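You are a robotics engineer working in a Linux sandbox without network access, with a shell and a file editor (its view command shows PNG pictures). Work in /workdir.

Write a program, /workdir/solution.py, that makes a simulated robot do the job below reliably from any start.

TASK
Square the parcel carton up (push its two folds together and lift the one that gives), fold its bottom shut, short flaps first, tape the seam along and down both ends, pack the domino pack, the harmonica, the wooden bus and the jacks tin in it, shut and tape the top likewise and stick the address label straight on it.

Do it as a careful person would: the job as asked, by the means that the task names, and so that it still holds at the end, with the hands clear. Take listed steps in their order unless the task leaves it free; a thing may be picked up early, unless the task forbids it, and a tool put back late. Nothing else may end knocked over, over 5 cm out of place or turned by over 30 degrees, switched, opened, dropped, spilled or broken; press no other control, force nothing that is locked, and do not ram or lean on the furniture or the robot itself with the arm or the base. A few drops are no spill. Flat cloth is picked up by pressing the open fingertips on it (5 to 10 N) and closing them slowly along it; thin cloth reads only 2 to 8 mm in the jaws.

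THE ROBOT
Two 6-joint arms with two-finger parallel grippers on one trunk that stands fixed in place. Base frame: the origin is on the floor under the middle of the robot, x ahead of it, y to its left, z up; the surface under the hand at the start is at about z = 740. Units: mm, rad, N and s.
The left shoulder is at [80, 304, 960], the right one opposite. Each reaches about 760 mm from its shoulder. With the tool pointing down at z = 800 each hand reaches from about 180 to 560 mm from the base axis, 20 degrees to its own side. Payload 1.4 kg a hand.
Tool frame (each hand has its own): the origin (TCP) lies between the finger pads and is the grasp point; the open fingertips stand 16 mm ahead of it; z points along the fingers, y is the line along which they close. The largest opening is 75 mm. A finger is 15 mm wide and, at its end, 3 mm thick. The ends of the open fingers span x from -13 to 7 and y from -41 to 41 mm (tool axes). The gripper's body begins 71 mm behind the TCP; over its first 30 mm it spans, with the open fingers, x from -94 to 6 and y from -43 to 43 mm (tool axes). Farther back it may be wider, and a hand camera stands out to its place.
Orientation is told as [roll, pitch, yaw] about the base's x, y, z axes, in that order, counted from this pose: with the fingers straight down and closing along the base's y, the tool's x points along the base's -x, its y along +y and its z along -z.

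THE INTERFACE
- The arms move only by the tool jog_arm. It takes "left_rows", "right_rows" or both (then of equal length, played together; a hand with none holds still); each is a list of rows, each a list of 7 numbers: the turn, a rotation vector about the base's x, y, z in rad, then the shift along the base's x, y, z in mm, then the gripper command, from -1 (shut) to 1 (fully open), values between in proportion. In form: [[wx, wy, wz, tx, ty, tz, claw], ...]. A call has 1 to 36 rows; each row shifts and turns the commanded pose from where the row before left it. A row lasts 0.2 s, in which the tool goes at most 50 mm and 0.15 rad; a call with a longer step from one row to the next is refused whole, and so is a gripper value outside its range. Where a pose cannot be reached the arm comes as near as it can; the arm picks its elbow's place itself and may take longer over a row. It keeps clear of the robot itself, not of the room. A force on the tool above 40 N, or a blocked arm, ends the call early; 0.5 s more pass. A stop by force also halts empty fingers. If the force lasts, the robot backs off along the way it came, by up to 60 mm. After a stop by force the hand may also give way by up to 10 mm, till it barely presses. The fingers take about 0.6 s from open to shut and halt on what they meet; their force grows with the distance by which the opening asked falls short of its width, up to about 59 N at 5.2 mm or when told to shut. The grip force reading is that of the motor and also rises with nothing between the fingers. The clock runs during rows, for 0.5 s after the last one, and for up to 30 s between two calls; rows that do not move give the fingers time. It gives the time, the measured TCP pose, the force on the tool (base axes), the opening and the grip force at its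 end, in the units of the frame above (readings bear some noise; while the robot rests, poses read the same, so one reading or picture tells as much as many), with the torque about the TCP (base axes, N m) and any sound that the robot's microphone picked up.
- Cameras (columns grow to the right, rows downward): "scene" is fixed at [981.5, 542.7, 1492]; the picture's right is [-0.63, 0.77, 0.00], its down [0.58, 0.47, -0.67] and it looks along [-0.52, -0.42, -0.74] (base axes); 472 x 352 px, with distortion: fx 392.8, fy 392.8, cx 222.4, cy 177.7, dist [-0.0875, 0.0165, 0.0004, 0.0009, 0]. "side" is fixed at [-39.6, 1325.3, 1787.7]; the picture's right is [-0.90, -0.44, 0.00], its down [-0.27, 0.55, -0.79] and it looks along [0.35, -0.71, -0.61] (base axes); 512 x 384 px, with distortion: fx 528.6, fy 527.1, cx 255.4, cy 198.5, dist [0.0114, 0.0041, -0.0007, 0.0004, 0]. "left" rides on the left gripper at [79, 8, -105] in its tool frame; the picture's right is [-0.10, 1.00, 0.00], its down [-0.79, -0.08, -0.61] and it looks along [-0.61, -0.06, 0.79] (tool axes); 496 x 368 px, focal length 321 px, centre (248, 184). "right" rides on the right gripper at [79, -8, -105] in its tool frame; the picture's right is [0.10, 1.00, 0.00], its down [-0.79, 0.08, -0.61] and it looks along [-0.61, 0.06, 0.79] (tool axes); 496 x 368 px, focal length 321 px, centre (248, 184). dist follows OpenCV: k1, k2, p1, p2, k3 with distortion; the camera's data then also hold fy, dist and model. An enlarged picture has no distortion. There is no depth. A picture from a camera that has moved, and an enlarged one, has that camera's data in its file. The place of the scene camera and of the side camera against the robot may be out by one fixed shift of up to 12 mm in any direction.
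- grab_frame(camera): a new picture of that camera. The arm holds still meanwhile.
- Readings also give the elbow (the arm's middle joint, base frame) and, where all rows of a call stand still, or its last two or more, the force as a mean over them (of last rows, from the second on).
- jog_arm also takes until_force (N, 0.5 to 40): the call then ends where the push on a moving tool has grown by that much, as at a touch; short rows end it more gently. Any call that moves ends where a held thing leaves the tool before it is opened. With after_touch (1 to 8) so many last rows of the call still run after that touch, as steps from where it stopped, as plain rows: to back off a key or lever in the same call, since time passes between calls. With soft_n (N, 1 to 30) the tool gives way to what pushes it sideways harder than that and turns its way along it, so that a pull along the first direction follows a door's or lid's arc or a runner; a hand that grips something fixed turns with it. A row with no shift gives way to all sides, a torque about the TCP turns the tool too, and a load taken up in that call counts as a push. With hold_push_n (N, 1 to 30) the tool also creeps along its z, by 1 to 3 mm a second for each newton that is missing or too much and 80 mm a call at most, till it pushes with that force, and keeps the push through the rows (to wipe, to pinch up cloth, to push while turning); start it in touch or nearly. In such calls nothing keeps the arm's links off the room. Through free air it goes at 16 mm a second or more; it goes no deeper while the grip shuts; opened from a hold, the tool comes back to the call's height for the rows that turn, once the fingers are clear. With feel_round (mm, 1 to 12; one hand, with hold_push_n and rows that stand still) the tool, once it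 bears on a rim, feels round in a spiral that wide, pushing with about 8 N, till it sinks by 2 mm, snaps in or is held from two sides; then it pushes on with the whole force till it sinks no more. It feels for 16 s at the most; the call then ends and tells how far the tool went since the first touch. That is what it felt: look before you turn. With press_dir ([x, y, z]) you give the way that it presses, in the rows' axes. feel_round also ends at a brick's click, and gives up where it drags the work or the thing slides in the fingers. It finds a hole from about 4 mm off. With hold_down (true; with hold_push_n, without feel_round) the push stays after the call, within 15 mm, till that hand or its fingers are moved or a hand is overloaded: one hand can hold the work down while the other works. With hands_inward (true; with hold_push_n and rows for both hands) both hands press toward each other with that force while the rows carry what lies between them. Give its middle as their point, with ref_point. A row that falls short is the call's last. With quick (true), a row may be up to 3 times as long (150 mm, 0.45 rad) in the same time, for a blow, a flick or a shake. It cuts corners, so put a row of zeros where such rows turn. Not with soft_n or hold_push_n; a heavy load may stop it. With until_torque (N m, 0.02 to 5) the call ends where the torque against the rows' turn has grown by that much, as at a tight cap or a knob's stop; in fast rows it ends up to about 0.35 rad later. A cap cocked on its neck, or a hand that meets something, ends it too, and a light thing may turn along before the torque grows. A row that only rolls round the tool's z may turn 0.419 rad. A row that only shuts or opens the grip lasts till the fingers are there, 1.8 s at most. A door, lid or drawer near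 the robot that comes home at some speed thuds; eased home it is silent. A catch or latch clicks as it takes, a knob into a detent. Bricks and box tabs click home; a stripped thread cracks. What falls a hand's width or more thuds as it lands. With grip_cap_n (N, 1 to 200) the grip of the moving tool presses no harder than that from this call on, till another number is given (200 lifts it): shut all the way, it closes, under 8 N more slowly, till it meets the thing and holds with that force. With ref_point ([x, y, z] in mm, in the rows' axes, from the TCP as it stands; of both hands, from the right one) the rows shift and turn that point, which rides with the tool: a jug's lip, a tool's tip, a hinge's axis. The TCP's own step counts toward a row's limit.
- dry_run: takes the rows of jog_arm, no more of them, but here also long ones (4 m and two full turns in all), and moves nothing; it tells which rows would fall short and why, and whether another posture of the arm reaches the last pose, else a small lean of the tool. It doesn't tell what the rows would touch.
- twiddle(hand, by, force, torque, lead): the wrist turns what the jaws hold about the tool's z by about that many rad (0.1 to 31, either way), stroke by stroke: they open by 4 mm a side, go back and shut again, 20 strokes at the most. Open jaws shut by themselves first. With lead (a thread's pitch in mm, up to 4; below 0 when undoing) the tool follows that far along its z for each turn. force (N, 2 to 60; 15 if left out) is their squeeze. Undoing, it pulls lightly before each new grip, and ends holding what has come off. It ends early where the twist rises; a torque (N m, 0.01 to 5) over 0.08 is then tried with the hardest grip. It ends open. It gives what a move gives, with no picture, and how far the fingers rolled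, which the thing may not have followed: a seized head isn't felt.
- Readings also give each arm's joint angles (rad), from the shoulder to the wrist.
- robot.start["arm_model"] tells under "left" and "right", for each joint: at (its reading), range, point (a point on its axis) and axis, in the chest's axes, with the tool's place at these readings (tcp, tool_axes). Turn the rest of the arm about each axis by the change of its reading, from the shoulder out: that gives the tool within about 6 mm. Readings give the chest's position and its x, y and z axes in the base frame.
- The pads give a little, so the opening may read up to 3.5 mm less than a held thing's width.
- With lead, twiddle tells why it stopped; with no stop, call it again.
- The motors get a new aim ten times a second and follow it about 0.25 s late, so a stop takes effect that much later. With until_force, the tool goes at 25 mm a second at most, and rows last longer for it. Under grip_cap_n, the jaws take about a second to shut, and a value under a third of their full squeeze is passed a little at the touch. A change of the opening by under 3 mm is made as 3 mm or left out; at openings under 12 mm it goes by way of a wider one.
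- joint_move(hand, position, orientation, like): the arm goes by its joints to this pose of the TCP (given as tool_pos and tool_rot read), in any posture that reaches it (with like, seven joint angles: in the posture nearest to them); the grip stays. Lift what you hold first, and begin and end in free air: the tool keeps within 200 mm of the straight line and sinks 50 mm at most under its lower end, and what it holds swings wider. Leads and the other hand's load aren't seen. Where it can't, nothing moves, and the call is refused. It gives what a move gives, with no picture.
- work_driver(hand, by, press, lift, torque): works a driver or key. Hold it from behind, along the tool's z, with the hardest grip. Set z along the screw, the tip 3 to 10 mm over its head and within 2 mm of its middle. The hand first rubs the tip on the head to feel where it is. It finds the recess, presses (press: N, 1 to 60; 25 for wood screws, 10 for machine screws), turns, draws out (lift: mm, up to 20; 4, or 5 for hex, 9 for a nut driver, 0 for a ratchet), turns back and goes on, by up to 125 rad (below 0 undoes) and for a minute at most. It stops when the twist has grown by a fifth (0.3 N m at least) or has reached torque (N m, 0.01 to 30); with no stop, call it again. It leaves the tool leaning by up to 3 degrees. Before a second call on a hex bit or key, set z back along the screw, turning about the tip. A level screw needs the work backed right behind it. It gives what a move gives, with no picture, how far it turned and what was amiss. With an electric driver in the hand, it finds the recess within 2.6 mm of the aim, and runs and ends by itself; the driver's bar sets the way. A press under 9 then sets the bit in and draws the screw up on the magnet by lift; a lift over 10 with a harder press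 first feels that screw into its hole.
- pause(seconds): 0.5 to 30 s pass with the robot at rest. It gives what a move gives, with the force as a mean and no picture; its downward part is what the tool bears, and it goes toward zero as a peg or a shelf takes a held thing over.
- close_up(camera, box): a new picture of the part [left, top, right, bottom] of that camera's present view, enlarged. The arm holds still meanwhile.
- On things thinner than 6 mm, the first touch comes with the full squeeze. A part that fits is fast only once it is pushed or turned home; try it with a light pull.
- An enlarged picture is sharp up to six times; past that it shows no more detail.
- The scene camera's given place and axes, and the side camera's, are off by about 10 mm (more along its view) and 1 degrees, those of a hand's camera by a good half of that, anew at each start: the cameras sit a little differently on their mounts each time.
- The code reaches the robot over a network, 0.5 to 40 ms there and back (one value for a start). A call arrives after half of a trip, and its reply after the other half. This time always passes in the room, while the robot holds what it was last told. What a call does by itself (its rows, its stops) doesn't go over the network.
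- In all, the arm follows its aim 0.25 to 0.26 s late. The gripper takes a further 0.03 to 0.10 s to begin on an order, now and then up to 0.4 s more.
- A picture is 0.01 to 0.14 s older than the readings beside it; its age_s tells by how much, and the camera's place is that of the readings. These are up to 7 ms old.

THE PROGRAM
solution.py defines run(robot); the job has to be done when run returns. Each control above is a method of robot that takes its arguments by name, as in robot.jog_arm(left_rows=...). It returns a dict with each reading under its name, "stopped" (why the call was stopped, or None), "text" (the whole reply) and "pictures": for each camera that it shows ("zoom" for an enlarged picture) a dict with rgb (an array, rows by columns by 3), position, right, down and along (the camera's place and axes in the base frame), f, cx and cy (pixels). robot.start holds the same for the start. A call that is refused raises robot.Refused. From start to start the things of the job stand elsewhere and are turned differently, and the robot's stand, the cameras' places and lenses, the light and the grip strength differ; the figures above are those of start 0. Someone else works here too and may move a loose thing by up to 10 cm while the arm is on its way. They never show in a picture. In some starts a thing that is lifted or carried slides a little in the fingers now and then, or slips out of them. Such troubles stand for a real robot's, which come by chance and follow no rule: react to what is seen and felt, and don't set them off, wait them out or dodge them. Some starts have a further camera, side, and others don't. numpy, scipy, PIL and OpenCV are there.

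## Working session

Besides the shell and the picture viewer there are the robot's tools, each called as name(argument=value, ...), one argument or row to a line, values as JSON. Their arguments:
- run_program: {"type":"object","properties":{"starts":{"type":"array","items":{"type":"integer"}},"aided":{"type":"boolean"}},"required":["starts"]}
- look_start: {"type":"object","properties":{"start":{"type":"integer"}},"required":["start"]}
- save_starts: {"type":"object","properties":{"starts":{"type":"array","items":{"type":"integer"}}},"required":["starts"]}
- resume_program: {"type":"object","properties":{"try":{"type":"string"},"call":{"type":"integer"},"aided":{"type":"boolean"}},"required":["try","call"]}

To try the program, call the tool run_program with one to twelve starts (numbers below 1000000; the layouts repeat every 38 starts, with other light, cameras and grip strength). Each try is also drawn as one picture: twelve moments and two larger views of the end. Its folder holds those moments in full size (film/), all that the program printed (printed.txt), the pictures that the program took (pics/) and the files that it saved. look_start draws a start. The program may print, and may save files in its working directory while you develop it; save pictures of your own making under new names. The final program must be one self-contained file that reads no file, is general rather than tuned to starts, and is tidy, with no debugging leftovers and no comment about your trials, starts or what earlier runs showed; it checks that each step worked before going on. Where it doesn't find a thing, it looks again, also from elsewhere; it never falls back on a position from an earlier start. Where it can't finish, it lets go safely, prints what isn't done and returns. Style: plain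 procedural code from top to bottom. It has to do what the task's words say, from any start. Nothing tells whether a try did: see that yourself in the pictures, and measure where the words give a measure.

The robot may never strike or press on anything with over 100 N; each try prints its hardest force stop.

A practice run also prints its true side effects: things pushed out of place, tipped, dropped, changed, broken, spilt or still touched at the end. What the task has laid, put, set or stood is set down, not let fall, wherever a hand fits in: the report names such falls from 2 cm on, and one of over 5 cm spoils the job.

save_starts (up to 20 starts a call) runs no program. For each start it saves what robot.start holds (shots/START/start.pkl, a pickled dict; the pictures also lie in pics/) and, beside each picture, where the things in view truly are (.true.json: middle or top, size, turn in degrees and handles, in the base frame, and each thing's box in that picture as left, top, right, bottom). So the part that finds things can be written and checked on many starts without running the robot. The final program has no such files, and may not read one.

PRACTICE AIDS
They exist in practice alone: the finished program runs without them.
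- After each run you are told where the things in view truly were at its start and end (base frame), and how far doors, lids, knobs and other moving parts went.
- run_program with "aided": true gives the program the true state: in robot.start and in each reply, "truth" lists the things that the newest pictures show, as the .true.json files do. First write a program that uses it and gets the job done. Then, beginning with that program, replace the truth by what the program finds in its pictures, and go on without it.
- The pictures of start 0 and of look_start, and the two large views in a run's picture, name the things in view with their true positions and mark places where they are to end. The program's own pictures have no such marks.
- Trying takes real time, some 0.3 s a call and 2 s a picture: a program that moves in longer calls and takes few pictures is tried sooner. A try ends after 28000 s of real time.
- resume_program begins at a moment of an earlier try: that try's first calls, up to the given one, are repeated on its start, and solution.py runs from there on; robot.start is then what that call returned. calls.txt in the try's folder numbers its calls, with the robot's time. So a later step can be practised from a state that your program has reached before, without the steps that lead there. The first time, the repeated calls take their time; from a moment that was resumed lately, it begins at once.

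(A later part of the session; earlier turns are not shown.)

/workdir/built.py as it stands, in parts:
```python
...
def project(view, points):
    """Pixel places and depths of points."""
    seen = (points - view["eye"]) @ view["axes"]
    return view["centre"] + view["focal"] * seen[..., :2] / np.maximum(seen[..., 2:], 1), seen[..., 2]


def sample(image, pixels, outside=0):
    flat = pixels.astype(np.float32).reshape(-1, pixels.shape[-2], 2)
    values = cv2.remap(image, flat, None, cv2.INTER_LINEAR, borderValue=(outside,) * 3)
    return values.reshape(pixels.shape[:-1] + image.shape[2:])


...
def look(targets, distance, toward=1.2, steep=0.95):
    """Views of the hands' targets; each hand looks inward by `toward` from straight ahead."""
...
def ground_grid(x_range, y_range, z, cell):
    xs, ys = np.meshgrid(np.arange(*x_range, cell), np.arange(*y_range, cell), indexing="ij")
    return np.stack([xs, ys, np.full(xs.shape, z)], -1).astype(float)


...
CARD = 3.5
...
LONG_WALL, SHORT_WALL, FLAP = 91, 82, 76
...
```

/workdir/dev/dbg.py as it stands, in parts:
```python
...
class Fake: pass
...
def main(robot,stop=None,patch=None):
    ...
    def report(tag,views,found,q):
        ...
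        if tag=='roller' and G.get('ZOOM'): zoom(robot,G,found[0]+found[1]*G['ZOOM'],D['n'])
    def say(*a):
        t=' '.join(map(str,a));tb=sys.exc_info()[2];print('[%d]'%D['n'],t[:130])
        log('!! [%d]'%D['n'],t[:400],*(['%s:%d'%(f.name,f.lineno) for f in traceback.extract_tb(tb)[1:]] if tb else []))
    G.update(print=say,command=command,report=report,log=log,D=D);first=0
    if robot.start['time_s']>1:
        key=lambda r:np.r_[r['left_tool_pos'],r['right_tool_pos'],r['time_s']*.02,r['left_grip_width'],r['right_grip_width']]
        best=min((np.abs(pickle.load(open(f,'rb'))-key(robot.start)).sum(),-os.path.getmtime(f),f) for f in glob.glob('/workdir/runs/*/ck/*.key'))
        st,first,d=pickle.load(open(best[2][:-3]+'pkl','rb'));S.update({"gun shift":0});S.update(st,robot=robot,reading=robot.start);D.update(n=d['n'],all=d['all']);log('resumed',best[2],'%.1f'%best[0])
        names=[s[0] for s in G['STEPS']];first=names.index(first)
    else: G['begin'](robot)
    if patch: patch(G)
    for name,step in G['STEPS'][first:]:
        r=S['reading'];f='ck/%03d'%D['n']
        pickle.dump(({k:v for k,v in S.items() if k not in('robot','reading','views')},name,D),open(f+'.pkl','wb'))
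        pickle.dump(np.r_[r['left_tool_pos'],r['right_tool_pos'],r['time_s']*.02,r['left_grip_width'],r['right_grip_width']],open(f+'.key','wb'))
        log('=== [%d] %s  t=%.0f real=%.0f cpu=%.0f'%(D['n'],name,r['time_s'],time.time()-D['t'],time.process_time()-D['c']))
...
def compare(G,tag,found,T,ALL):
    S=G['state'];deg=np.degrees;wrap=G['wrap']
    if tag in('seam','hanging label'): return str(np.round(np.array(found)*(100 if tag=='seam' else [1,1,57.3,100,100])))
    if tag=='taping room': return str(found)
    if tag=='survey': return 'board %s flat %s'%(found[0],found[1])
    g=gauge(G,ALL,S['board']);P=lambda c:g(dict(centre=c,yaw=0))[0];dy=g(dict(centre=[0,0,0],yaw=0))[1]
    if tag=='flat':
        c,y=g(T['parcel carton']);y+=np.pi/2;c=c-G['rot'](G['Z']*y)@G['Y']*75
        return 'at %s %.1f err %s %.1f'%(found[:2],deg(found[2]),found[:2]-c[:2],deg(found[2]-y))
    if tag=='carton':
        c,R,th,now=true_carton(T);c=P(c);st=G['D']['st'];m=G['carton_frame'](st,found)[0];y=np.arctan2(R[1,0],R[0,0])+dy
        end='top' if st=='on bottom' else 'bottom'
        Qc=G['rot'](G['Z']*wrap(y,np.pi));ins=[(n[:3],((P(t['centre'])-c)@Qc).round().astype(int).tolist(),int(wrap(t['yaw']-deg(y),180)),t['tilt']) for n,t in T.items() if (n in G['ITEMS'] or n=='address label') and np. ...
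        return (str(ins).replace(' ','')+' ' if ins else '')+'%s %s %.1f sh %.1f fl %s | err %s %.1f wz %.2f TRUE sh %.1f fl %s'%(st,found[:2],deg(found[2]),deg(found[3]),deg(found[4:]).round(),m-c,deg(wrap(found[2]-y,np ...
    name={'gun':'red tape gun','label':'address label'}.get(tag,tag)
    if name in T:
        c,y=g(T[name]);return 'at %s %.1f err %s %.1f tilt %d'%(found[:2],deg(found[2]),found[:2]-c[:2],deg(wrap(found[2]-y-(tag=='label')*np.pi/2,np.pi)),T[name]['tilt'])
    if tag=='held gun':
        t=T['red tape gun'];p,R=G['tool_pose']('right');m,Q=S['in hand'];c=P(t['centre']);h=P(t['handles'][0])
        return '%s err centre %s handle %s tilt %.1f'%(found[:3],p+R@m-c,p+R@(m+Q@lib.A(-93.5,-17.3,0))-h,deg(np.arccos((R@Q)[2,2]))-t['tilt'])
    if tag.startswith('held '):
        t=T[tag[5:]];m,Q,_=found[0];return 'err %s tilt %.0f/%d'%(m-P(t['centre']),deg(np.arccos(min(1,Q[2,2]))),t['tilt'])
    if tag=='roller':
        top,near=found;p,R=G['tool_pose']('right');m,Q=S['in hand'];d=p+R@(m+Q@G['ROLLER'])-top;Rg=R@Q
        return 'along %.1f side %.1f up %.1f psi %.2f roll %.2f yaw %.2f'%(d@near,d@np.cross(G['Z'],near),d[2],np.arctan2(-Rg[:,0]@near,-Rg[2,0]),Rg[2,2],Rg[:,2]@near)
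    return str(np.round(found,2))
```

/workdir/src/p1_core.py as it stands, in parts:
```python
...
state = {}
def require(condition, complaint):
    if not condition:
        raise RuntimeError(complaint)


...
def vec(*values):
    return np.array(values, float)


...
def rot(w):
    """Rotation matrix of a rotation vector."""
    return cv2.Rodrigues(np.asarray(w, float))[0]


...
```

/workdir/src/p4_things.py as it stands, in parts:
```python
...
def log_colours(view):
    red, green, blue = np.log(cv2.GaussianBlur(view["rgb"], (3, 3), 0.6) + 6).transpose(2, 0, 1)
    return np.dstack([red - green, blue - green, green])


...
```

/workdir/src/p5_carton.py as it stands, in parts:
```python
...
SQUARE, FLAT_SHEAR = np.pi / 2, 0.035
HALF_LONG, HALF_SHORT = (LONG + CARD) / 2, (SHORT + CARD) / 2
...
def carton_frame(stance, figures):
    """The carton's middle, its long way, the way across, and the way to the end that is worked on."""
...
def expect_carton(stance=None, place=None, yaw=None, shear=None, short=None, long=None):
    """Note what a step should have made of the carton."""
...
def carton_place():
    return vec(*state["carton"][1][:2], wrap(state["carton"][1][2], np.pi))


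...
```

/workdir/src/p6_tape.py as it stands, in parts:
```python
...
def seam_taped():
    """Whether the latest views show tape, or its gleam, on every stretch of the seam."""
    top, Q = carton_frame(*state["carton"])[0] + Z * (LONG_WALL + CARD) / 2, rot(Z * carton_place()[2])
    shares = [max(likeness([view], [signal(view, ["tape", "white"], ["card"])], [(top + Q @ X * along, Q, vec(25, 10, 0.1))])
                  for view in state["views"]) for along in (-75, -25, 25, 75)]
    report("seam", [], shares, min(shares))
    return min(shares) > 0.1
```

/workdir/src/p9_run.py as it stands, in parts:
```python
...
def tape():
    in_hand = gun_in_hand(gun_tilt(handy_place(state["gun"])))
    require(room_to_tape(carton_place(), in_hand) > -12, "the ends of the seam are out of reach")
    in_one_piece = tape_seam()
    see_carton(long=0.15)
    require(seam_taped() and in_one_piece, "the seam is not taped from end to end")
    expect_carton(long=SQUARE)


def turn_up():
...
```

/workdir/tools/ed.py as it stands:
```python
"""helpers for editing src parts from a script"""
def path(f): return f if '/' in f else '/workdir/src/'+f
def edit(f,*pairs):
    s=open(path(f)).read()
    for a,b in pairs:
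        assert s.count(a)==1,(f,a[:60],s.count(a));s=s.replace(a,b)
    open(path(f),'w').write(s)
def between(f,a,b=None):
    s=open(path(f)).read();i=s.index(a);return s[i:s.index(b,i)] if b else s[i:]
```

```bash
cd /workdir; cat >> src/p6_tape.py <<'E'


def end_taped(end):
    """Whether the strip shows on the far (1) or the near (-1) end wall, by being more orange than the card beside it."""
    yaw = carton_place()[2]
    Q = rot(Z * yaw)
    spot = carton_frame(*state["carton"])[0] + Q @ vec(end * (HALF_LONG + CARD / 2), 0, LONG_WALL / 2 - 22)
    view = look({"left": spot}, 290, (2 if end > 0 else 0.4) - yaw, 0.5 if end > 0 else 0.85)[0]
    patch = spot + ground_grid((-8, 9), (-60, 61), 0, 4)[..., ::-1] @ Q.T
    red, blue, _ = np.median(sample(log_colours(view), project(view, patch)[0]), 0).T
    orange = np.convolve(red - blue, np.ones(3) / 3, "valid") / state["colour"]["left"][1][0]
    contrast = np.sort(orange[7:-7])[-5] - max(orange[:6].min(), orange[-6:].min())
    report("end", [view], (spot, Q, orange), contrast)
    return contrast > 0.15
E
python3 - <<'E'
import sys;sys.path.insert(0,'tools')
from ed import edit
edit('src/p9_run.py',('''    require(seam_taped() and in_one_piece, "the seam is not taped from end to end")
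    expect_carton(long=SQUARE)
''','''    require(seam_taped() and in_one_piece, "the seam is not taped from end to end")
    expect_carton(long=SQUARE)
    require(end_taped(1) and end_taped(-1), "the tape does not run down both ends")
'''))
edit('dev/dbg.py',('''S.update(st,robot=robot,reading=robot.start)''','''S.update(st,robot=robot,reading=robot.start,heard=[])'''),
('''    if tag=='taping room\'''','''    if tag=='end': return ' '.join('%d'%v for v in (found[2][::2]-found[2][0])*100)
    if tag=='taping room\''''))
E
cat > solution.py <<'E'
import sys;sys.path.insert(0,'/workdir/dev')
import dbg
def patch(G):
    f=G['end_taped']
    G['end_taped']=lambda end:(f(end),True)[1]
def run(robot): dbg.main(robot,patch=patch)
E
grep "===" runs/101_start105/log.txt | cut -c1-60 | sed -n '9,10p;18,19p'
```

```text
=== [135] tape the bottom  t=398 real=453 cpu=30
=== [183] turn the carton over  t=540 real=679 cpu=34
=== [346] tape the top  t=996 real=1141 cpu=62
=== [393] stick the label on  t=1131 real=1377 cpu=67
```

run_program(
  starts=[124,125,126,127,128,129,130,131,132,133,134,135],
  aided=true,
)

```text
start 124: the program ran to its end; ended at 1258 s after 429 calls; force stops 0; side effects: none; picture: runs/103_start124/film.png
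truly, at the start (base frame, mm): parcel carton middle [469.0, 159.0, 751.0], turned -91.0 degrees; domino pack middle [303.0, 492.0, 763.0], turned 61.0 degrees; parcel carton inside top [429.0, 159.0, 827.0], turned -91.0 degrees; harmonica middle [391.0, 325.0, 759.0], turned 157.0 degrees; wooden bus middle [463.0, -359.0, 764.0], turned -174.0 degrees; jacks tin middle [430.0, 410.0, 763.0], turned -53.0 degrees; address label middle [541.0, 392.0, 824.0], turned -91.0 degrees; parcel carton back bottom flap middle [382.0, 10.0, 760.0], turned to 0.0 degrees (shut 90.0, open 0.0); parcel carton front bottom flap middle [385.0, 160.0, 751.0], turned to 0.0 degrees (shut 90.0, open 0.0); parcel carton back wall middle [466.0, 9.0, 760.0], turned to 178.0 degrees (shut 90.0, open 0.0); parcel carton left bottom flap middle [389.0, 195.0, 757.0], turned to 0.0 degrees (shut 90.0, open 0.0); packing board middle [467.0, 84.0, 744.0], turned -91.0 degrees; parcel carton left wall middle [469.0, 194.0, 757.0], turned to 2.0 degrees (shut 90.0, open 0.0); parcel carton back top flap middle [550.0, 7.0, 760.0], turned to 0.0 degrees (shut 90.0, open 0.0); teal painting shirt middle [431.0, 679.0, 772.0], its own corners (two of the hem, then the upper outer ends) [[346.0, 665.0, 742.0], [423.0, 683.0, 741.0], [479.0, 581.0, 741.0], [374.0, 753.0, 741.0]], the middle of its top edge [521.0, 652.0, 742.0], 20% lying open; red tape gun middle [445.0, -217.0, 778.0], turned 1.0 degrees
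truly, at the end (base frame, mm): parcel carton middle [426.0, 23.0, 796.0], turned 22.0 degrees; domino pack middle [459.0, -50.0, 770.0], turned 22.0 degrees; parcel carton inside top [454.0, -49.0, 757.0], turned 22.0 degrees; harmonica middle [475.0, -90.0, 766.0], turned -158.0 degrees; jacks tin middle [463.0, -48.0, 798.0], turned -169.0 degrees; address label middle [454.0, -23.0, 844.0], turned -69.0 degrees; red tape gun middle [445.0, -209.0, 778.0], turned 1.0 degrees; label feeder middle [575.0, 392.0, 786.0], turned -91.0 degrees; parcel carton left top flap middle [388.0, -73.0, 836.0], turned to 93.5 degrees (shut 90.0, open 0.0); parcel carton left wall middle [353.0, -89.0, 796.0], turned to 87.5 degrees (shut 90.0, open 0.0); parcel carton back top flap middle [475.0, -82.0, 842.0], turned to 90.3 degrees (shut 90.0, open 0.0); parcel carton back wall middle [489.0, -118.0, 796.0], turned to 92.5 degrees (shut 90.0, open 0.0); teal painting shirt middle [431.0, 679.0, 772.0], its own corners (two of the hem, then the upper outer ends) [[346.0, 665.0, 742.0], [423.0, 683.0, 741.0], [479.0, 581.0, 741.0], [374.0, 753.0, 741.0]], the middle of its top edge [521.0, 652.0, 742.0], 20% lying open; parcel carton left bottom flap middle [388.0, -73.0, 754.0], turned to 89.7 degrees (shut 90.0, open 0.0); parcel carton front top flap middle [440.0, -13.0, 842.0], turned to 90.4 degrees (shut 90.0, open 0.0)
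truly, parts that move: parcel carton back bottom flap turns from 90 (shut) to 0 (open) degrees: 0 at the start, -5.5 to 90.4 on the way, 90 at the end; parcel carton front bottom flap turns from 90 (shut) to 0 (open) degrees: 0 at the start, -0.6 to 90.4 on the way, 90 at the end; parcel carton back wall turns from 90 (shut) to 0 (open) degrees: 178 at the start, 48.3 to 178 on the way, 92.5 at the end; parcel carton left bottom flap turns from 90 (shut) to 0 (open) degrees: 0 at the start, -1.2 to 155.2 on the way, 89.7 at the end; parcel carton left wall turns from 90 (shut) to 0 (open) degrees: 2 at the start, 2 to 131.7 on the way, 87.5 at the end; parcel carton back top flap turns from 90 (shut) to 0 (open) degrees: 0 at the start, -0.9 to 90.4 on the way, 90.3 at the end; parcel carton left top flap turns from 90 (shut) to 0 (open) degrees: 0 at the start, 0 to 156.5 on the way, 93.5 at the end; parcel carton front top flap turns from 90 (shut) to 0 (open) degrees: 0 at the start, 0 to 90.4 on the way, 90.4 at the end
[427] The label lies 0 degrees off the seam's line.

start 125: the program ran to its end; ended at 1685 s after 568 calls; force stops 0; side effects: none; picture: runs/103_start125/film.png
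truly, at the start (base frame, mm): parcel carton middle [455.0, -6.0, 751.0], turned -90.0 degrees; domino pack middle [316.0, 325.0, 763.0], turned -35.0 degrees; parcel carton inside top [415.0, -6.0, 827.0], turned -90.0 degrees; harmonica middle [343.0, 178.0, 759.0], turned -120.0 degrees; wooden bus middle [423.0, -512.0, 764.0], turned -56.0 degrees; jacks tin middle [431.0, 232.0, 763.0], turned 55.0 degrees; address label middle [523.0, 229.0, 824.0], turned -90.0 degrees; parcel carton back bottom flap middle [371.0, -156.0, 760.0], turned to 0.0 degrees (shut 90.0, open 0.0); parcel carton front bottom flap middle [371.0, -6.0, 751.0], turned to 0.0 degrees (shut 90.0, open 0.0); parcel carton back wall middle [455.0, -156.0, 760.0], turned to 178.0 degrees (shut 90.0, open 0.0); parcel carton left bottom flap middle [375.0, 29.0, 757.0], turned to 0.0 degrees (shut 90.0, open 0.0); packing board middle [455.0, -81.0, 744.0], turned -90.0 degrees; parcel carton right wall middle [455.0, -192.0, 753.0], turned to 2.0 degrees (shut 90.0, open 0.0); label feeder middle [556.0, 229.0, 786.0], turned -90.0 degrees; parcel carton left wall middle [455.0, 29.0, 757.0], turned to 2.0 degrees (shut 90.0, open 0.0); parcel carton back top flap middle [539.0, -156.0, 760.0], turned to 0.0 degrees (shut 90.0, open 0.0)
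truly, at the end (base frame, mm): parcel carton middle [425.0, -28.0, 796.0], turned 22.0 degrees; parcel carton inside top [454.0, -99.0, 757.0], turned 22.0 degrees; wooden bus middle [443.0, -56.0, 769.0], turned 26.0 degrees; jacks tin middle [465.0, -99.0, 798.0], turned 71.0 degrees; address label middle [449.0, -70.0, 844.0], turned -69.0 degrees; red tape gun middle [443.0, -384.0, 778.0], turned 0.0 degrees; teal painting shirt middle [431.0, 529.0, 772.0], its own corners (two of the hem, then the upper outer ends) [[346.0, 515.0, 742.0], [423.0, 533.0, 741.0], [479.0, 431.0, 741.0], [374.0, 603.0, 741.0]], the middle of its top edge [521.0, 502.0, 742.0], 20% lying open; parcel carton left top flap middle [388.0, -124.0, 836.0], turned to 92.5 degrees (shut 90.0, open 0.0); parcel carton left wall middle [353.0, -140.0, 796.0], turned to 87.6 degrees (shut 90.0, open 0.0); parcel carton back top flap middle [474.0, -133.0, 842.0], turned to 90.3 degrees (shut 90.0, open 0.0); parcel carton back wall middle [489.0, -168.0, 796.0], turned to 92.4 degrees (shut 90.0, open 0.0); label feeder middle [556.0, 229.0, 786.0], turned -90.0 degrees; parcel carton front top flap middle [439.0, -63.0, 842.0], turned to 90.4 degrees (shut 90.0, open 0.0); parcel carton left bottom flap middle [388.0, -124.0, 754.0], turned to 89.7 degrees (shut 90.0, open 0.0); parcel carton back bottom flap middle [474.0, -133.0, 751.0], turned to 90.0 degrees (shut 90.0, open 0.0); parcel carton right top flap middle [526.0, -72.0, 836.0], turned to 93.1 degrees (shut 90.0, open 0.0)
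truly, parts that move: parcel carton back bottom flap turns from 90 (shut) to 0 (open) degrees: 0 at the start, -5.1 to 90.4 on the way, 90 at the end; parcel carton front bottom flap turns from 90 (shut) to 0 (open) degrees: 0 at the start, -0.5 to 90.4 on the way, 90 at the end; parcel carton back wall turns from 90 (shut) to 0 (open) degrees: 178 at the start, 49 to 178 on the way, 92.4 at the end; parcel carton left bottom flap turns from 90 (shut) to 0 (open) degrees: 0 at the start, -1.2 to 156.2 on the way, 89.7 at the end; parcel carton right wall turns from 90 (shut) to 0 (open) degrees: 2 at the start, 2 to 131 on the way, 87.6 at the end; parcel carton left wall turns from 90 (shut) to 0 (open) degrees: 2 at the start, 2 to 131 on the way, 87.6 at the end; parcel carton back top flap turns from 90 (shut) to 0 (open) degrees: 0 at the start, -1.1 to 90.4 on the way, 90.3 at the end; parcel carton right bottom flap turns from 90 (shut) to 0 (open) degrees: -0 at the start, -0.4 to 155.8 on the way, 89.9 at the end
[132] Could not tape the bottom: stopped in row 26 (right hand): the held thing left the tool; the commanded pose is now the measured on
[133] The gun has slipped from the fingers.
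[156] Could not tape the bottom: stopped in row 5 (right hand): the held thing left the tool; the commanded pose is now the measured one
[157] The gun has slipped from the fingers.
[176] Could not tape the bottom: there is no free way for the right hand
[240] Could not tape the bottom: the seam is not taped from end to end
[306] The carton has slipped from the fingertips.
[566] The label lies 1 degrees off the seam's line.

start 126: the program ran to its end; ended at 1366 s after 478 calls; force stops 0; side effects: none; picture: runs/103_start126/film.png
truly, at the start (base frame, mm): parcel carton middle [422.0, 154.0, 751.0], turned -92.0 degrees; domino pack middle [306.0, 440.0, 763.0], turned -8.0 degrees; parcel carton inside top [382.0, 156.0, 827.0], turned -92.0 degrees; harmonica middle [291.0, 337.0, 759.0], turned -143.0 degrees; wooden bus middle [488.0, -358.0, 764.0], turned -6.0 degrees; jacks tin middle [413.0, 374.0, 763.0], turned -158.0 degrees; address label middle [497.0, 387.0, 824.0], turned -92.0 degrees; parcel carton back bottom flap middle [333.0, 7.0, 760.0], turned to 0.0 degrees (shut 90.0, open 0.0); parcel carton left bottom flap middle [343.0, 192.0, 757.0], turned to 0.0 degrees (shut 90.0, open 0.0); parcel carton back wall middle [417.0, 5.0, 760.0], turned to 178.0 degrees (shut 90.0, open 0.0); parcel carton front bottom flap middle [338.0, 157.0, 751.0], turned to 0.0 degrees (shut 90.0, open 0.0); parcel carton left wall middle [423.0, 190.0, 757.0], turned to 2.0 degrees (shut 90.0, open 0.0); packing board middle [419.0, 79.0, 744.0], turned -92.0 degrees; parcel carton back top flap middle [501.0, 2.0, 760.0], turned to 0.0 degrees (shut 90.0, open 0.0); parcel carton left top flap middle [503.0, 187.0, 757.0],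 turned to 0.0 degrees (shut 90.0, open 0.0); label feeder middle [530.0, 386.0, 786.0], turned -92.0 degrees
truly, at the end (base frame, mm): parcel carton middle [419.0, 17.0, 796.0], turned 23.0 degrees; domino pack middle [450.0, -56.0, 770.0], turned 23.0 degrees; parcel carton inside top [449.0, -54.0, 757.0], turned 23.0 degrees; harmonica middle [471.0, -93.0, 766.0], turned -158.0 degrees; wooden bus middle [435.0, -12.0, 767.0], turned 23.0 degrees; jacks tin middle [453.0, -53.0, 798.0], turned 93.0 degrees; address label middle [497.0, 388.0, 824.0], turned -92.0 degrees; parcel carton front top flap middle [431.0, -12.0, 865.0], turned to 53.3 degrees (shut 90.0, open 0.0); parcel carton back top flap middle [473.0, -94.0, 865.0], turned to 53.3 degrees (shut 90.0, open 0.0); parcel carton left top flap middle [383.0, -80.0, 836.0], turned to 92.9 degrees (shut 90.0, open 0.0); parcel carton right top flap middle [520.0, -26.0, 836.0], turned to 93.0 degrees (shut 90.0, open 0.0); red tape gun middle [394.0, -221.0, 778.0], turned -1.0 degrees; parcel carton left wall middle [349.0, -97.0, 796.0], turned to 87.5 degrees (shut 90.0, open 0.0); parcel carton back wall middle [485.0, -122.0, 796.0], turned to 92.5 degrees (shut 90.0, open 0.0); packing board middle [420.0, 80.0, 744.0], turned -92.0 degrees; parcel carton front bottom flap middle [434.0, -19.0, 751.0], turned to 90.0 degrees (shut 90.0, open 0.0)
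truly, parts that move: parcel carton back bottom flap turns from 90 (shut) to 0 (open) degrees: 0 at the start, -5.7 to 90.4 on the way, 90 at the end; parcel carton left bottom flap turns from 90 (shut) to 0 (open) degrees: 0 at the start, -0.9 to 152.2 on the way, 89.7 at the end; parcel carton back wall turns from 90 (shut) to 0 (open) degrees: 178 at the start, 46.8 to 178 on the way, 92.5 at the end; parcel carton front bottom flap turns from 90 (shut) to 0 (open) degrees: 0 at the start, -0.5 to 90.4 on the way, 90 at the end; parcel carton left wall turns from 90 (shut) to 0 (open) degrees: 2 at the start, 2 to 133.2 on the way, 87.5 at the end; parcel carton back top flap turns from 90 (shut) to 0 (open) degrees: 0 at the start, -0.9 to 90.4 on the way, 53.3 at the end; parcel carton left top flap turns from 90 (shut) to 0 (open) degrees: 0 at the start, 0 to 155.6 on the way, 92.9 at the end; parcel carton front top flap turns from 90 (shut) to 0 (open) degrees: 0 at the start, -0.7 to 90.4 on the way, 53.3 at the end
[382] Could not tape the top: the tape gun cannot be taken
[424] Could not tape the top: the tape gun cannot be taken
[467] Could not tape the top: the tape gun cannot be taken
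FAILED tape the top

start 127: the program ran to its end; ended at 1366 s after 455 calls; force stops 0; side effects: none; picture: runs/103_start127/film.png
truly, at the start (base frame, mm): parcel carton middle [505.0, 105.0, 751.0], turned -90.0 degrees; domino pack middle [317.0, 369.0, 761.0], turned 93.0 degrees; parcel carton inside top [465.0, 105.0, 827.0], turned -90.0 degrees; harmonica middle [385.0, 315.0, 759.0], turned -93.0 degrees; wooden bus middle [629.0, -393.0, 764.0], turned -156.0 degrees; jacks tin middle [452.0, 352.0, 763.0], turned 172.0 degrees; address label middle [573.0, 340.0, 824.0], turned -90.0 degrees; parcel carton back bottom flap middle [421.0, -45.0, 760.0], turned to 0.0 degrees (shut 90.0, open 0.0); parcel carton right bottom flap middle [425.0, -80.0, 753.0], turned to -0.0 degrees (shut 90.0, open 0.0); parcel carton left bottom flap middle [425.0, 140.0, 757.0], turned to 0.0 degrees (shut 90.0, open 0.0); parcel carton front bottom flap middle [421.0, 105.0, 751.0], turned to 0.0 degrees (shut 90.0, open 0.0); parcel carton back wall middle [505.0, -45.0, 760.0], turned to 178.0 degrees (shut 90.0, open 0.0); parcel carton right wall middle [505.0, -80.0, 753.0], turned to 2.0 degrees (shut 90.0, open 0.0); parcel carton left wall middle [505.0, 140.0, 757.0], turned to 2.0 degrees (shut 90.0, open 0.0); packing board middle [505.0, 30.0, 744.0], turned -90.0 degrees; label feeder middle [606.0, 340.0, 786.0], turned -90.0 degrees
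truly, at the end (base frame, mm): parcel carton middle [419.0, -23.0, 796.0], turned 25.0 degrees; domino pack middle [461.0, -94.0, 770.0], turned 25.0 degrees; parcel carton inside top [451.0, -93.0, 757.0], turned 25.0 degrees; harmonica middle [477.0, -138.0, 766.0], turned 25.0 degrees; wooden bus middle [435.0, -47.0, 767.0], turned -153.0 degrees; jacks tin middle [459.0, -91.0, 798.0], turned 87.0 degrees; address label middle [445.0, -63.0, 844.0], turned -67.0 degrees; parcel carton left top flap middle [387.0, -121.0, 836.0], turned to 92.9 degrees (shut 90.0, open 0.0); red tape gun middle [490.0, -268.0, 778.0], turned 1.0 degrees; parcel carton left wall middle [353.0, -138.0, 796.0], turned to 87.4 degrees (shut 90.0, open 0.0); parcel carton back top flap middle [473.0, -125.0, 842.0], turned to 90.3 degrees (shut 90.0, open 0.0); parcel carton back wall middle [489.0, -160.0, 796.0], turned to 92.6 degrees (shut 90.0, open 0.0); label feeder middle [606.0, 340.0, 786.0], turned -90.0 degrees; parcel carton front top flap middle [435.0, -58.0, 842.0], turned to 90.4 degrees (shut 90.0, open 0.0); parcel carton left bottom flap middle [387.0, -121.0, 754.0], turned to 89.7 degrees (shut 90.0, open 0.0); teal painting shirt middle [481.0, 629.0, 772.0], its own corners (two of the hem, then the upper outer ends) [[396.0, 615.0, 742.0], [473.0, 633.0, 741.0], [529.0, 531.0, 741.0], [424.0, 703.0, 741.0]], the middle of its top edge [571.0, 602.0, 742.0], 20% lying open
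truly, parts that move: parcel carton back bottom flap turns from 90 (shut) to 0 (open) degrees: 0 at the start, -8.1 to 90.4 on the way, 90 at the end; parcel carton right bottom flap turns from 90 (shut) to 0 (open) degrees: -0 at the start, -0.2 to 153.8 on the way, 89.7 at the end; parcel carton left bottom flap turns from 90 (shut) to 0 (open) degrees: 0 at the start, -0.6 to 156.3 on the way, 89.7 at the end; parcel carton front bottom flap turns from 90 (shut) to 0 (open) degrees: 0 at the start, -0.3 to 90.4 on the way, 90 at the end; parcel carton back wall turns from 90 (shut) to 0 (open) degrees: 178 at the start, 49.7 to 178 on the way, 92.6 at the end; parcel carton right wall turns from 90 (shut) to 0 (open) degrees: 2 at the start, 2 to 130.3 on the way, 87.4 at the end; parcel carton left wall turns from 90 (shut) to 0 (open) degrees: 2 at the start, 2 to 130.3 on the way, 87.4 at the end; parcel carton left top flap turns from 90 (shut) to 0 (open) degrees: 0 at the start, 0 to 155.8 on the way, 92.9 at the end
[182] Could not turn the carton over: a pose is out of reach
[453] The label lies 2 degrees off the seam's line.

start 128: the program ran to its end; ended at 1343 s after 475 calls; force stops 0; side effects: none; picture: runs/103_start128/film.png
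truly, at the start (base frame, mm): parcel carton middle [353.0, 120.0, 751.0], turned -91.0 degrees; domino pack middle [242.0, 479.0, 763.0], turned -151.0 degrees; parcel carton inside top [313.0, 121.0, 827.0], turned -91.0 degrees; harmonica middle [219.0, 308.0, 759.0], turned -77.0 degrees; wooden bus middle [288.0, -402.0, 764.0], turned 35.0 degrees; jacks tin middle [335.0, 373.0, 763.0], turned -4.0 degrees; address label middle [426.0, 354.0, 824.0], turned -91.0 degrees; red tape gun middle [328.0, -255.0, 778.0], turned 1.0 degrees; label feeder middle [459.0, 353.0, 786.0], turned -91.0 degrees; teal painting shirt middle [331.0, 629.0, 772.0], its own corners (two of the hem, then the upper outer ends) [[246.0, 615.0, 742.0], [323.0, 633.0, 741.0], [379.0, 531.0, 741.0], [274.0, 703.0, 741.0]], the middle of its top edge [421.0, 602.0, 742.0], 20% lying open; parcel carton left bottom flap middle [274.0, 157.0, 757.0], turned to 0.0 degrees (shut 90.0, open 0.0); parcel carton left wall middle [354.0, 155.0, 757.0], turned to 2.0 degrees (shut 90.0, open 0.0); parcel carton front bottom flap middle [269.0, 122.0, 751.0], turned to 0.0 degrees (shut 90.0, open 0.0); parcel carton right wall middle [349.0, -65.0, 753.0], turned to 2.0 degrees (shut 90.0, open 0.0); parcel carton left top flap middle [434.0, 153.0, 757.0], turned to 0.0 degrees (shut 90.0, open 0.0); parcel carton right bottom flap middle [269.0, -63.0, 753.0], turned to -0.0 degrees (shut 90.0, open 0.0)
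truly, at the end (base frame, mm): parcel carton middle [422.0, -1.0, 796.0], turned 20.0 degrees; domino pack middle [455.0, -72.0, 770.0], turned -160.0 degrees; parcel carton inside top [448.0, -73.0, 757.0], turned 20.0 degrees; harmonica middle [465.0, -117.0, 766.0], turned 20.0 degrees; wooden bus middle [431.0, -25.0, 767.0], turned 28.0 degrees; jacks tin middle [456.0, -73.0, 798.0], turned -115.0 degrees; address label middle [442.0, -44.0, 844.0], turned -72.0 degrees; label feeder middle [460.0, 355.0, 786.0], turned -92.0 degrees; red tape gun middle [344.0, -253.0, 778.0], turned 0.0 degrees; parcel carton left top flap middle [381.0, -95.0, 836.0], turned to 93.3 degrees (shut 90.0, open 0.0); parcel carton back top flap middle [467.0, -107.0, 842.0], turned to 90.3 degrees (shut 90.0, open 0.0); parcel carton left wall middle [346.0, -109.0, 796.0], turned to 87.4 degrees (shut 90.0, open 0.0); teal painting shirt middle [331.0, 629.0, 772.0], its own corners (two of the hem, then the upper outer ends) [[246.0, 615.0, 742.0], [323.0, 633.0, 741.0], [379.0, 531.0, 741.0], [274.0, 703.0, 741.0]], the middle of its top edge [421.0, 602.0, 742.0], 20% lying open; parcel carton back wall middle [480.0, -143.0, 796.0], turned to 92.6 degrees (shut 90.0, open 0.0); parcel carton front top flap middle [435.0, -37.0, 842.0], turned to 90.4 degrees (shut 90.0, open 0.0); parcel carton left bottom flap middle [381.0, -95.0, 754.0], turned to 89.7 degrees (shut 90.0, open 0.0)
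truly, parts that move: parcel carton left bottom flap turns from 90 (shut) to 0 (open) degrees: 0 at the start, -1.1 to 152.8 on the way, 89.7 at the end; parcel carton left wall turns from 90 (shut) to 0 (open) degrees: 2 at the start, 2 to 131.4 on the way, 87.4 at the end; parcel carton front bottom flap turns from 90 (shut) to 0 (open) degrees: 0 at the start, -2.2 to 90.3 on the way, 90 at the end; parcel carton right wall turns from 90 (shut) to 0 (open) degrees: 2 at the start, 2 to 131.4 on the way, 87.4 at the end; parcel carton left top flap turns from 90 (shut) to 0 (open) degrees: 0 at the start, 0 to 156.1 on the way, 93.3 at the end; parcel carton right bottom flap turns from 90 (shut) to 0 (open) degrees: -0 at the start, -0.4 to 154.4 on the way, 89.9 at the end; parcel carton front top flap turns from 90 (shut) to 0 (open) degrees: 0 at the start, 0 to 90.4 on the way, 90.4 at the end; parcel carton right top flap turns from 90 (shut) to 0 (open) degrees: -0 at the start, -0 to 155.8 on the way, 93 at the end
[460] The label lies 2 degrees off the seam's line.

start 129: the program ran to its end; ended at 1254 s after 426 calls; force stops 0; side effects: none; picture: runs/103_start129/film.png
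truly, at the start (base frame, mm): parcel carton middle [483.0, 155.0, 751.0], turned -66.0 degrees; domino pack middle [438.0, 461.0, 763.0], turned 108.0 degrees; parcel carton inside top [447.0, 139.0, 827.0], turned -66.0 degrees; harmonica middle [349.0, 332.0, 759.0], turned -121.0 degrees; wooden bus middle [449.0, -356.0, 764.0], turned 40.0 degrees; jacks tin middle [468.0, 368.0, 763.0], turned -104.0 degrees; address label middle [576.0, 389.0, 824.0], turned -90.0 degrees; parcel carton front bottom flap middle [407.0, 121.0, 751.0], turned to 0.0 degrees (shut 90.0, open 0.0); parcel carton left bottom flap middle [396.0, 154.0, 757.0], turned to 0.0 degrees (shut 90.0, open 0.0); parcel carton back bottom flap middle [468.0, -16.0, 760.0], turned to 0.0 degrees (shut 90.0, open 0.0); parcel carton right bottom flap middle [486.0, -47.0, 753.0], turned to -0.0 degrees (shut 90.0, open 0.0); packing board middle [508.0, 79.0, 744.0], turned -90.0 degrees; parcel carton left wall middle [469.0, 187.0, 757.0], turned to 2.0 degrees (shut 90.0, open 0.0); parcel carton back wall middle [545.0, 18.0, 760.0], turned to 178.0 degrees (shut 90.0, open 0.0); parcel carton left top flap middle [542.0, 220.0, 757.0], turned to 0.0 degrees (shut 90.0, open 0.0); red tape gun middle [491.0, -222.0, 778.0], turned 2.0 degrees
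truly, at the end (base frame, mm): parcel carton middle [419.0, 13.0, 796.0], turned 23.0 degrees; parcel carton inside top [449.0, -57.0, 757.0], turned 23.0 degrees; wooden bus middle [434.0, -11.0, 769.0], turned 33.0 degrees; address label middle [446.0, -29.0, 844.0], turned -68.0 degrees; parcel carton left top flap middle [384.0, -84.0, 836.0], turned to 92.9 degrees (shut 90.0, open 0.0); red tape gun middle [499.0, -220.0, 778.0], turned 0.0 degrees; parcel carton left wall middle [350.0, -100.0, 796.0], turned to 87.4 degrees (shut 90.0, open 0.0); label feeder middle [610.0, 389.0, 786.0], turned -90.0 degrees; parcel carton back top flap middle [471.0, -90.0, 842.0], turned to 90.3 degrees (shut 90.0, open 0.0); parcel carton back wall middle [486.0, -125.0, 796.0], turned to 92.6 degrees (shut 90.0, open 0.0); parcel carton left bottom flap middle [384.0, -84.0, 754.0], turned to 89.7 degrees (shut 90.0, open 0.0); parcel carton front top flap middle [434.0, -22.0, 842.0], turned to 90.4 degrees (shut 90.0, open 0.0); teal painting shirt middle [481.0, 679.0, 772.0], its own corners (two of the hem, then the upper outer ends) [[396.0, 665.0, 742.0], [473.0, 683.0, 741.0], [529.0, 581.0, 741.0], [424.0, 753.0, 741.0]], the middle of its top edge [571.0, 652.0, 742.0], 20% lying open; parcel carton back bottom flap middle [471.0, -90.0, 751.0], turned to 90.0 degrees (shut 90.0, open 0.0)
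truly, parts that move: parcel carton front bottom flap turns from 90 (shut) to 0 (open) degrees: 0 at the start, -0.6 to 90.4 on the way, 90 at the end; parcel carton left bottom flap turns from 90 (shut) to 0 (open) degrees: 0 at the start, 0 to 155.6 on the way, 89.7 at the end; parcel carton back bottom flap turns from 90 (shut) to 0 (open) degrees: 0 at the start, -5.7 to 90.4 on the way, 90 at the end; parcel carton right bottom flap turns from 90 (shut) to 0 (open) degrees: -0 at the start, -0.1 to 155.2 on the way, 89.7 at the end; parcel carton left wall turns from 90 (shut) to 0 (open) degrees: 2 at the start, 2 to 130.1 on the way, 87.4 at the end; parcel carton back wall turns from 90 (shut) to 0 (open) degrees: 178 at the start, 49.9 to 178 on the way, 92.6 at the end; parcel carton left top flap turns from 90 (shut) to 0 (open) degrees: 0 at the start, 0 to 155.8 on the way, 92.9 at the end; parcel carton front top flap turns from 90 (shut) to 0 (open) degrees: 0 at the start, 0 to 90.4 on the way, 90.4 at the end
[424] The label lies 1 degrees off the seam's line.

start 130: the program ran to its end; ended at 1243 s after 422 calls; force stops 0; side effects: none; picture: runs/103_start130/film.png
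truly, at the start (base frame, mm): parcel carton middle [505.0, 5.0, 751.0], turned -90.0 degrees; domino pack middle [440.0, 330.0, 763.0], turned -2.0 degrees; parcel carton inside top [465.0, 5.0, 827.0], turned -90.0 degrees; harmonica middle [417.0, 204.0, 759.0], turned -135.0 degrees; wooden bus middle [538.0, -520.0, 764.0], turned -134.0 degrees; jacks tin middle [555.0, 373.0, 763.0], turned -171.0 degrees; address label middle [573.0, 240.0, 824.0], turned -90.0 degrees; parcel carton back bottom flap middle [421.0, -145.0, 760.0], turned to 0.0 degrees (shut 90.0, open 0.0); parcel carton front bottom flap middle [421.0, 5.0, 751.0], turned to 0.0 degrees (shut 90.0, open 0.0); parcel carton left bottom flap middle [425.0, 40.0, 757.0], turned to 0.0 degrees (shut 90.0, open 0.0); teal painting shirt middle [481.0, 529.0, 772.0], its own corners (two of the hem, then the upper outer ends) [[396.0, 515.0, 742.0], [473.0, 533.0, 741.0], [529.0, 431.0, 741.0], [424.0, 603.0, 741.0]], the middle of its top edge [571.0, 502.0, 742.0], 20% lying open; parcel carton back wall middle [505.0, -145.0, 760.0], turned to 178.0 degrees (shut 90.0, open 0.0); packing board middle [505.0, -70.0, 744.0], turned -90.0 degrees; parcel carton left wall middle [505.0, 40.0, 757.0], turned to 2.0 degrees (shut 90.0, open 0.0); parcel carton back top flap middle [589.0, -145.0, 760.0], turned to 0.0 degrees (shut 90.0, open 0.0); parcel carton front top flap middle [589.0, 5.0, 751.0], turned to 0.0 degrees (shut 90.0, open 0.0)
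truly, at the end (base frame, mm): parcel carton middle [436.0, -29.0, 796.0], turned 16.0 degrees; domino pack middle [467.0, -100.0, 770.0], turned 18.0 degrees; parcel carton inside top [457.0, -103.0, 757.0], turned 16.0 degrees; harmonica middle [481.0, -143.0, 765.0], turned -162.0 degrees; wooden bus middle [451.0, -57.0, 769.0], turned 18.0 degrees; jacks tin middle [470.0, -101.0, 798.0], turned 115.0 degrees; address label middle [460.0, -74.0, 844.0], turned -74.0 degrees; red tape gun middle [488.0, -371.0, 778.0], turned 0.0 degrees; parcel carton left top flap middle [389.0, -121.0, 836.0], turned to 93.3 degrees (shut 90.0, open 0.0); parcel carton back top flap middle [473.0, -139.0, 842.0], turned to 90.3 degrees (shut 90.0, open 0.0); teal painting shirt middle [481.0, 529.0, 772.0], its own corners (two of the hem, then the upper outer ends) [[396.0, 515.0, 742.0], [473.0, 533.0, 741.0], [529.0, 431.0, 741.0], [424.0, 603.0, 741.0]], the middle of its top edge [571.0, 502.0, 742.0], 20% lying open; parcel carton left wall middle [352.0, -133.0, 796.0], turned to 87.5 degrees (shut 90.0, open 0.0); parcel carton back wall middle [484.0, -176.0, 796.0], turned to 92.5 degrees (shut 90.0, open 0.0); parcel carton front top flap middle [446.0, -66.0, 842.0], turned to 90.4 degrees (shut 90.0, open 0.0); parcel carton left bottom flap middle [389.0, -121.0, 754.0], turned to 89.7 degrees (shut 90.0, open 0.0); label feeder middle [606.0, 240.0, 786.0], turned -90.0 degrees
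truly, parts that move: parcel carton back bottom flap turns from 90 (shut) to 0 (open) degrees: 0 at the start, -5.2 to 90.4 on the way, 90 at the end; parcel carton front bottom flap turns from 90 (shut) to 0 (open) degrees: 0 at the start, -0.6 to 90.4 on the way, 90 at the end; parcel carton left bottom flap turns from 90 (shut) to 0 (open) degrees: 0 at the start, -0.8 to 155.7 on the way, 89.7 at the end; parcel carton back wall turns from 90 (shut) to 0 (open) degrees: 178 at the start, 49 to 178 on the way, 92.5 at the end; parcel carton left wall turns from 90 (shut) to 0 (open) degrees: 2 at the start, 2 to 131 on the way, 87.5 at the end; parcel carton back top flap turns from 90 (shut) to 0 (open) degrees: 0 at the start, -1.6 to 90.4 on the way, 90.3 at the end; parcel carton front top flap turns from 90 (shut) to 0 (open) degrees: 0 at the start, 0 to 90.4 on the way, 90.4 at the end; parcel carton left top flap turns from 90 (shut) to 0 (open) degrees: 0 at the start, 0 to 156.3 on the way, 93.3 at the end
[420] The label lies 0 degrees off the seam's line.

start 131: the program ran to its end; ended at 628 s after 209 calls; force stops 0; side effects: none; picture: runs/103_start131/film.png
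truly, at the start (base frame, mm): parcel carton middle [510.0, 42.0, 751.0], turned -91.0 degrees; domino pack middle [384.0, 383.0, 763.0], turned 12.0 degrees; parcel carton inside top [470.0, 43.0, 827.0], turned -91.0 degrees; harmonica middle [362.0, 218.0, 759.0], turned 135.0 degrees; wooden bus middle [454.0, -460.0, 764.0], turned 78.0 degrees; jacks tin middle [484.0, 284.0, 763.0], turned -125.0 degrees; address label middle [582.0, 276.0, 824.0], turned -91.0 degrees; parcel carton left bottom flap middle [431.0, 78.0, 757.0], turned to 0.0 degrees (shut 90.0, open 0.0); parcel carton front bottom flap middle [426.0, 43.0, 751.0], turned to 0.0 degrees (shut 90.0, open 0.0); parcel carton back bottom flap middle [424.0, -107.0, 760.0], turned to 0.0 degrees (shut 90.0, open 0.0); parcel carton left wall middle [511.0, 77.0, 757.0], turned to 2.0 degrees (shut 90.0, open 0.0); parcel carton right bottom flap middle [427.0, -142.0, 753.0], turned to -0.0 degrees (shut 90.0, open 0.0); label feeder middle [615.0, 275.0, 786.0], turned -91.0 degrees; parcel carton left top flap middle [590.0, 76.0, 757.0], turned to 0.0 degrees (shut 90.0, open 0.0); parcel carton back wall middle [508.0, -108.0, 760.0], turned to 178.0 degrees (shut 90.0, open 0.0); packing board middle [509.0, -33.0, 744.0], turned -91.0 degrees
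truly, at the end (base frame, mm): parcel carton middle [323.0, -3.0, 873.0], turned 161.0 degrees; domino pack middle [384.0, 383.0, 763.0], turned 12.0 degrees; parcel carton inside top [289.0, -75.0, 906.0], turned 161.0 degrees; harmonica middle [362.0, 218.0, 759.0], turned 135.0 degrees; wooden bus middle [454.0, -460.0, 764.0], turned 78.0 degrees; jacks tin middle [484.0, 285.0, 763.0], turned -125.0 degrees; address label middle [582.0, 276.0, 824.0], turned -91.0 degrees; parcel carton back bottom flap middle [253.0, -140.0, 942.0], turned to 10.2 degrees (shut 90.0, open 0.0); parcel carton left bottom flap middle [355.0, -97.0, 923.0], turned to 91.7 degrees (shut 90.0, open 0.0); parcel carton front bottom flap middle [297.0, -32.0, 937.0], turned to 53.2 degrees (shut 90.0, open 0.0); parcel carton back wall middle [270.0, -147.0, 860.0], turned to 91.8 degrees (shut 90.0, open 0.0); parcel carton right bottom flap middle [219.0, -52.0, 889.0], turned to 92.3 degrees (shut 90.0, open 0.0); parcel carton left wall middle [399.0, -111.0, 892.0], turned to 88.2 degrees (shut 90.0, open 0.0); parcel carton right wall middle [194.0, -39.0, 842.0], turned to 88.2 degrees (shut 90.0, open 0.0); parcel carton back top flap middle [290.0, -146.0, 779.0], turned to 1.3 degrees (shut 90.0, open 0.0); parcel carton left top flap middle [418.0, -111.0, 814.0], turned to 0.0 degrees (shut 90.0, open 0.0)
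truly, parts that move: parcel carton left bottom flap turns from 90 (shut) to 0 (open) degrees: 0 at the start, -3.7 to 153.7 on the way, 91.7 at the end; parcel carton front bottom flap turns from 90 (shut) to 0 (open) degrees: 0 at the start, -1.5 to 90.4 on the way, 53.2 at the end; parcel carton back bottom flap turns from 90 (shut) to 0 (open) degrees: 0 at the start, -5.8 to 90.4 on the way, 10.2 at the end; parcel carton left wall turns from 90 (shut) to 0 (open) degrees: 2 at the start, 2 to 134.4 on the way, 88.2 at the end; parcel carton right bottom flap turns from 90 (shut) to 0 (open) degrees: -0 at the start, -0.3 to 154.5 on the way, 92.3 at the end; parcel carton left top flap turns from 90 (shut) to 0 (open) degrees: 0 at the start, 0 to 0 on the way, 0 at the end; parcel carton back wall turns from 90 (shut) to 0 (open) degrees: 178 at the start, 45.6 to 178 on the way, 91.8 at the end; parcel carton right top flap turns from 90 (shut) to 0 (open) degrees: -0 at the start, -0 to -0 on the way, 0 at the end
[174] Could not tape the bottom: the seam is not taped from end to end
[185] Could not tape the bottom: the ends of the seam are out of reach
[197] Could not tape the bottom: the ends of the seam are out of reach
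FAILED tape the bottom

start 132: the program ran to its end; ended at 1262 s after 428 calls; force stops 0; side effects: none; picture: runs/103_start132/film.png
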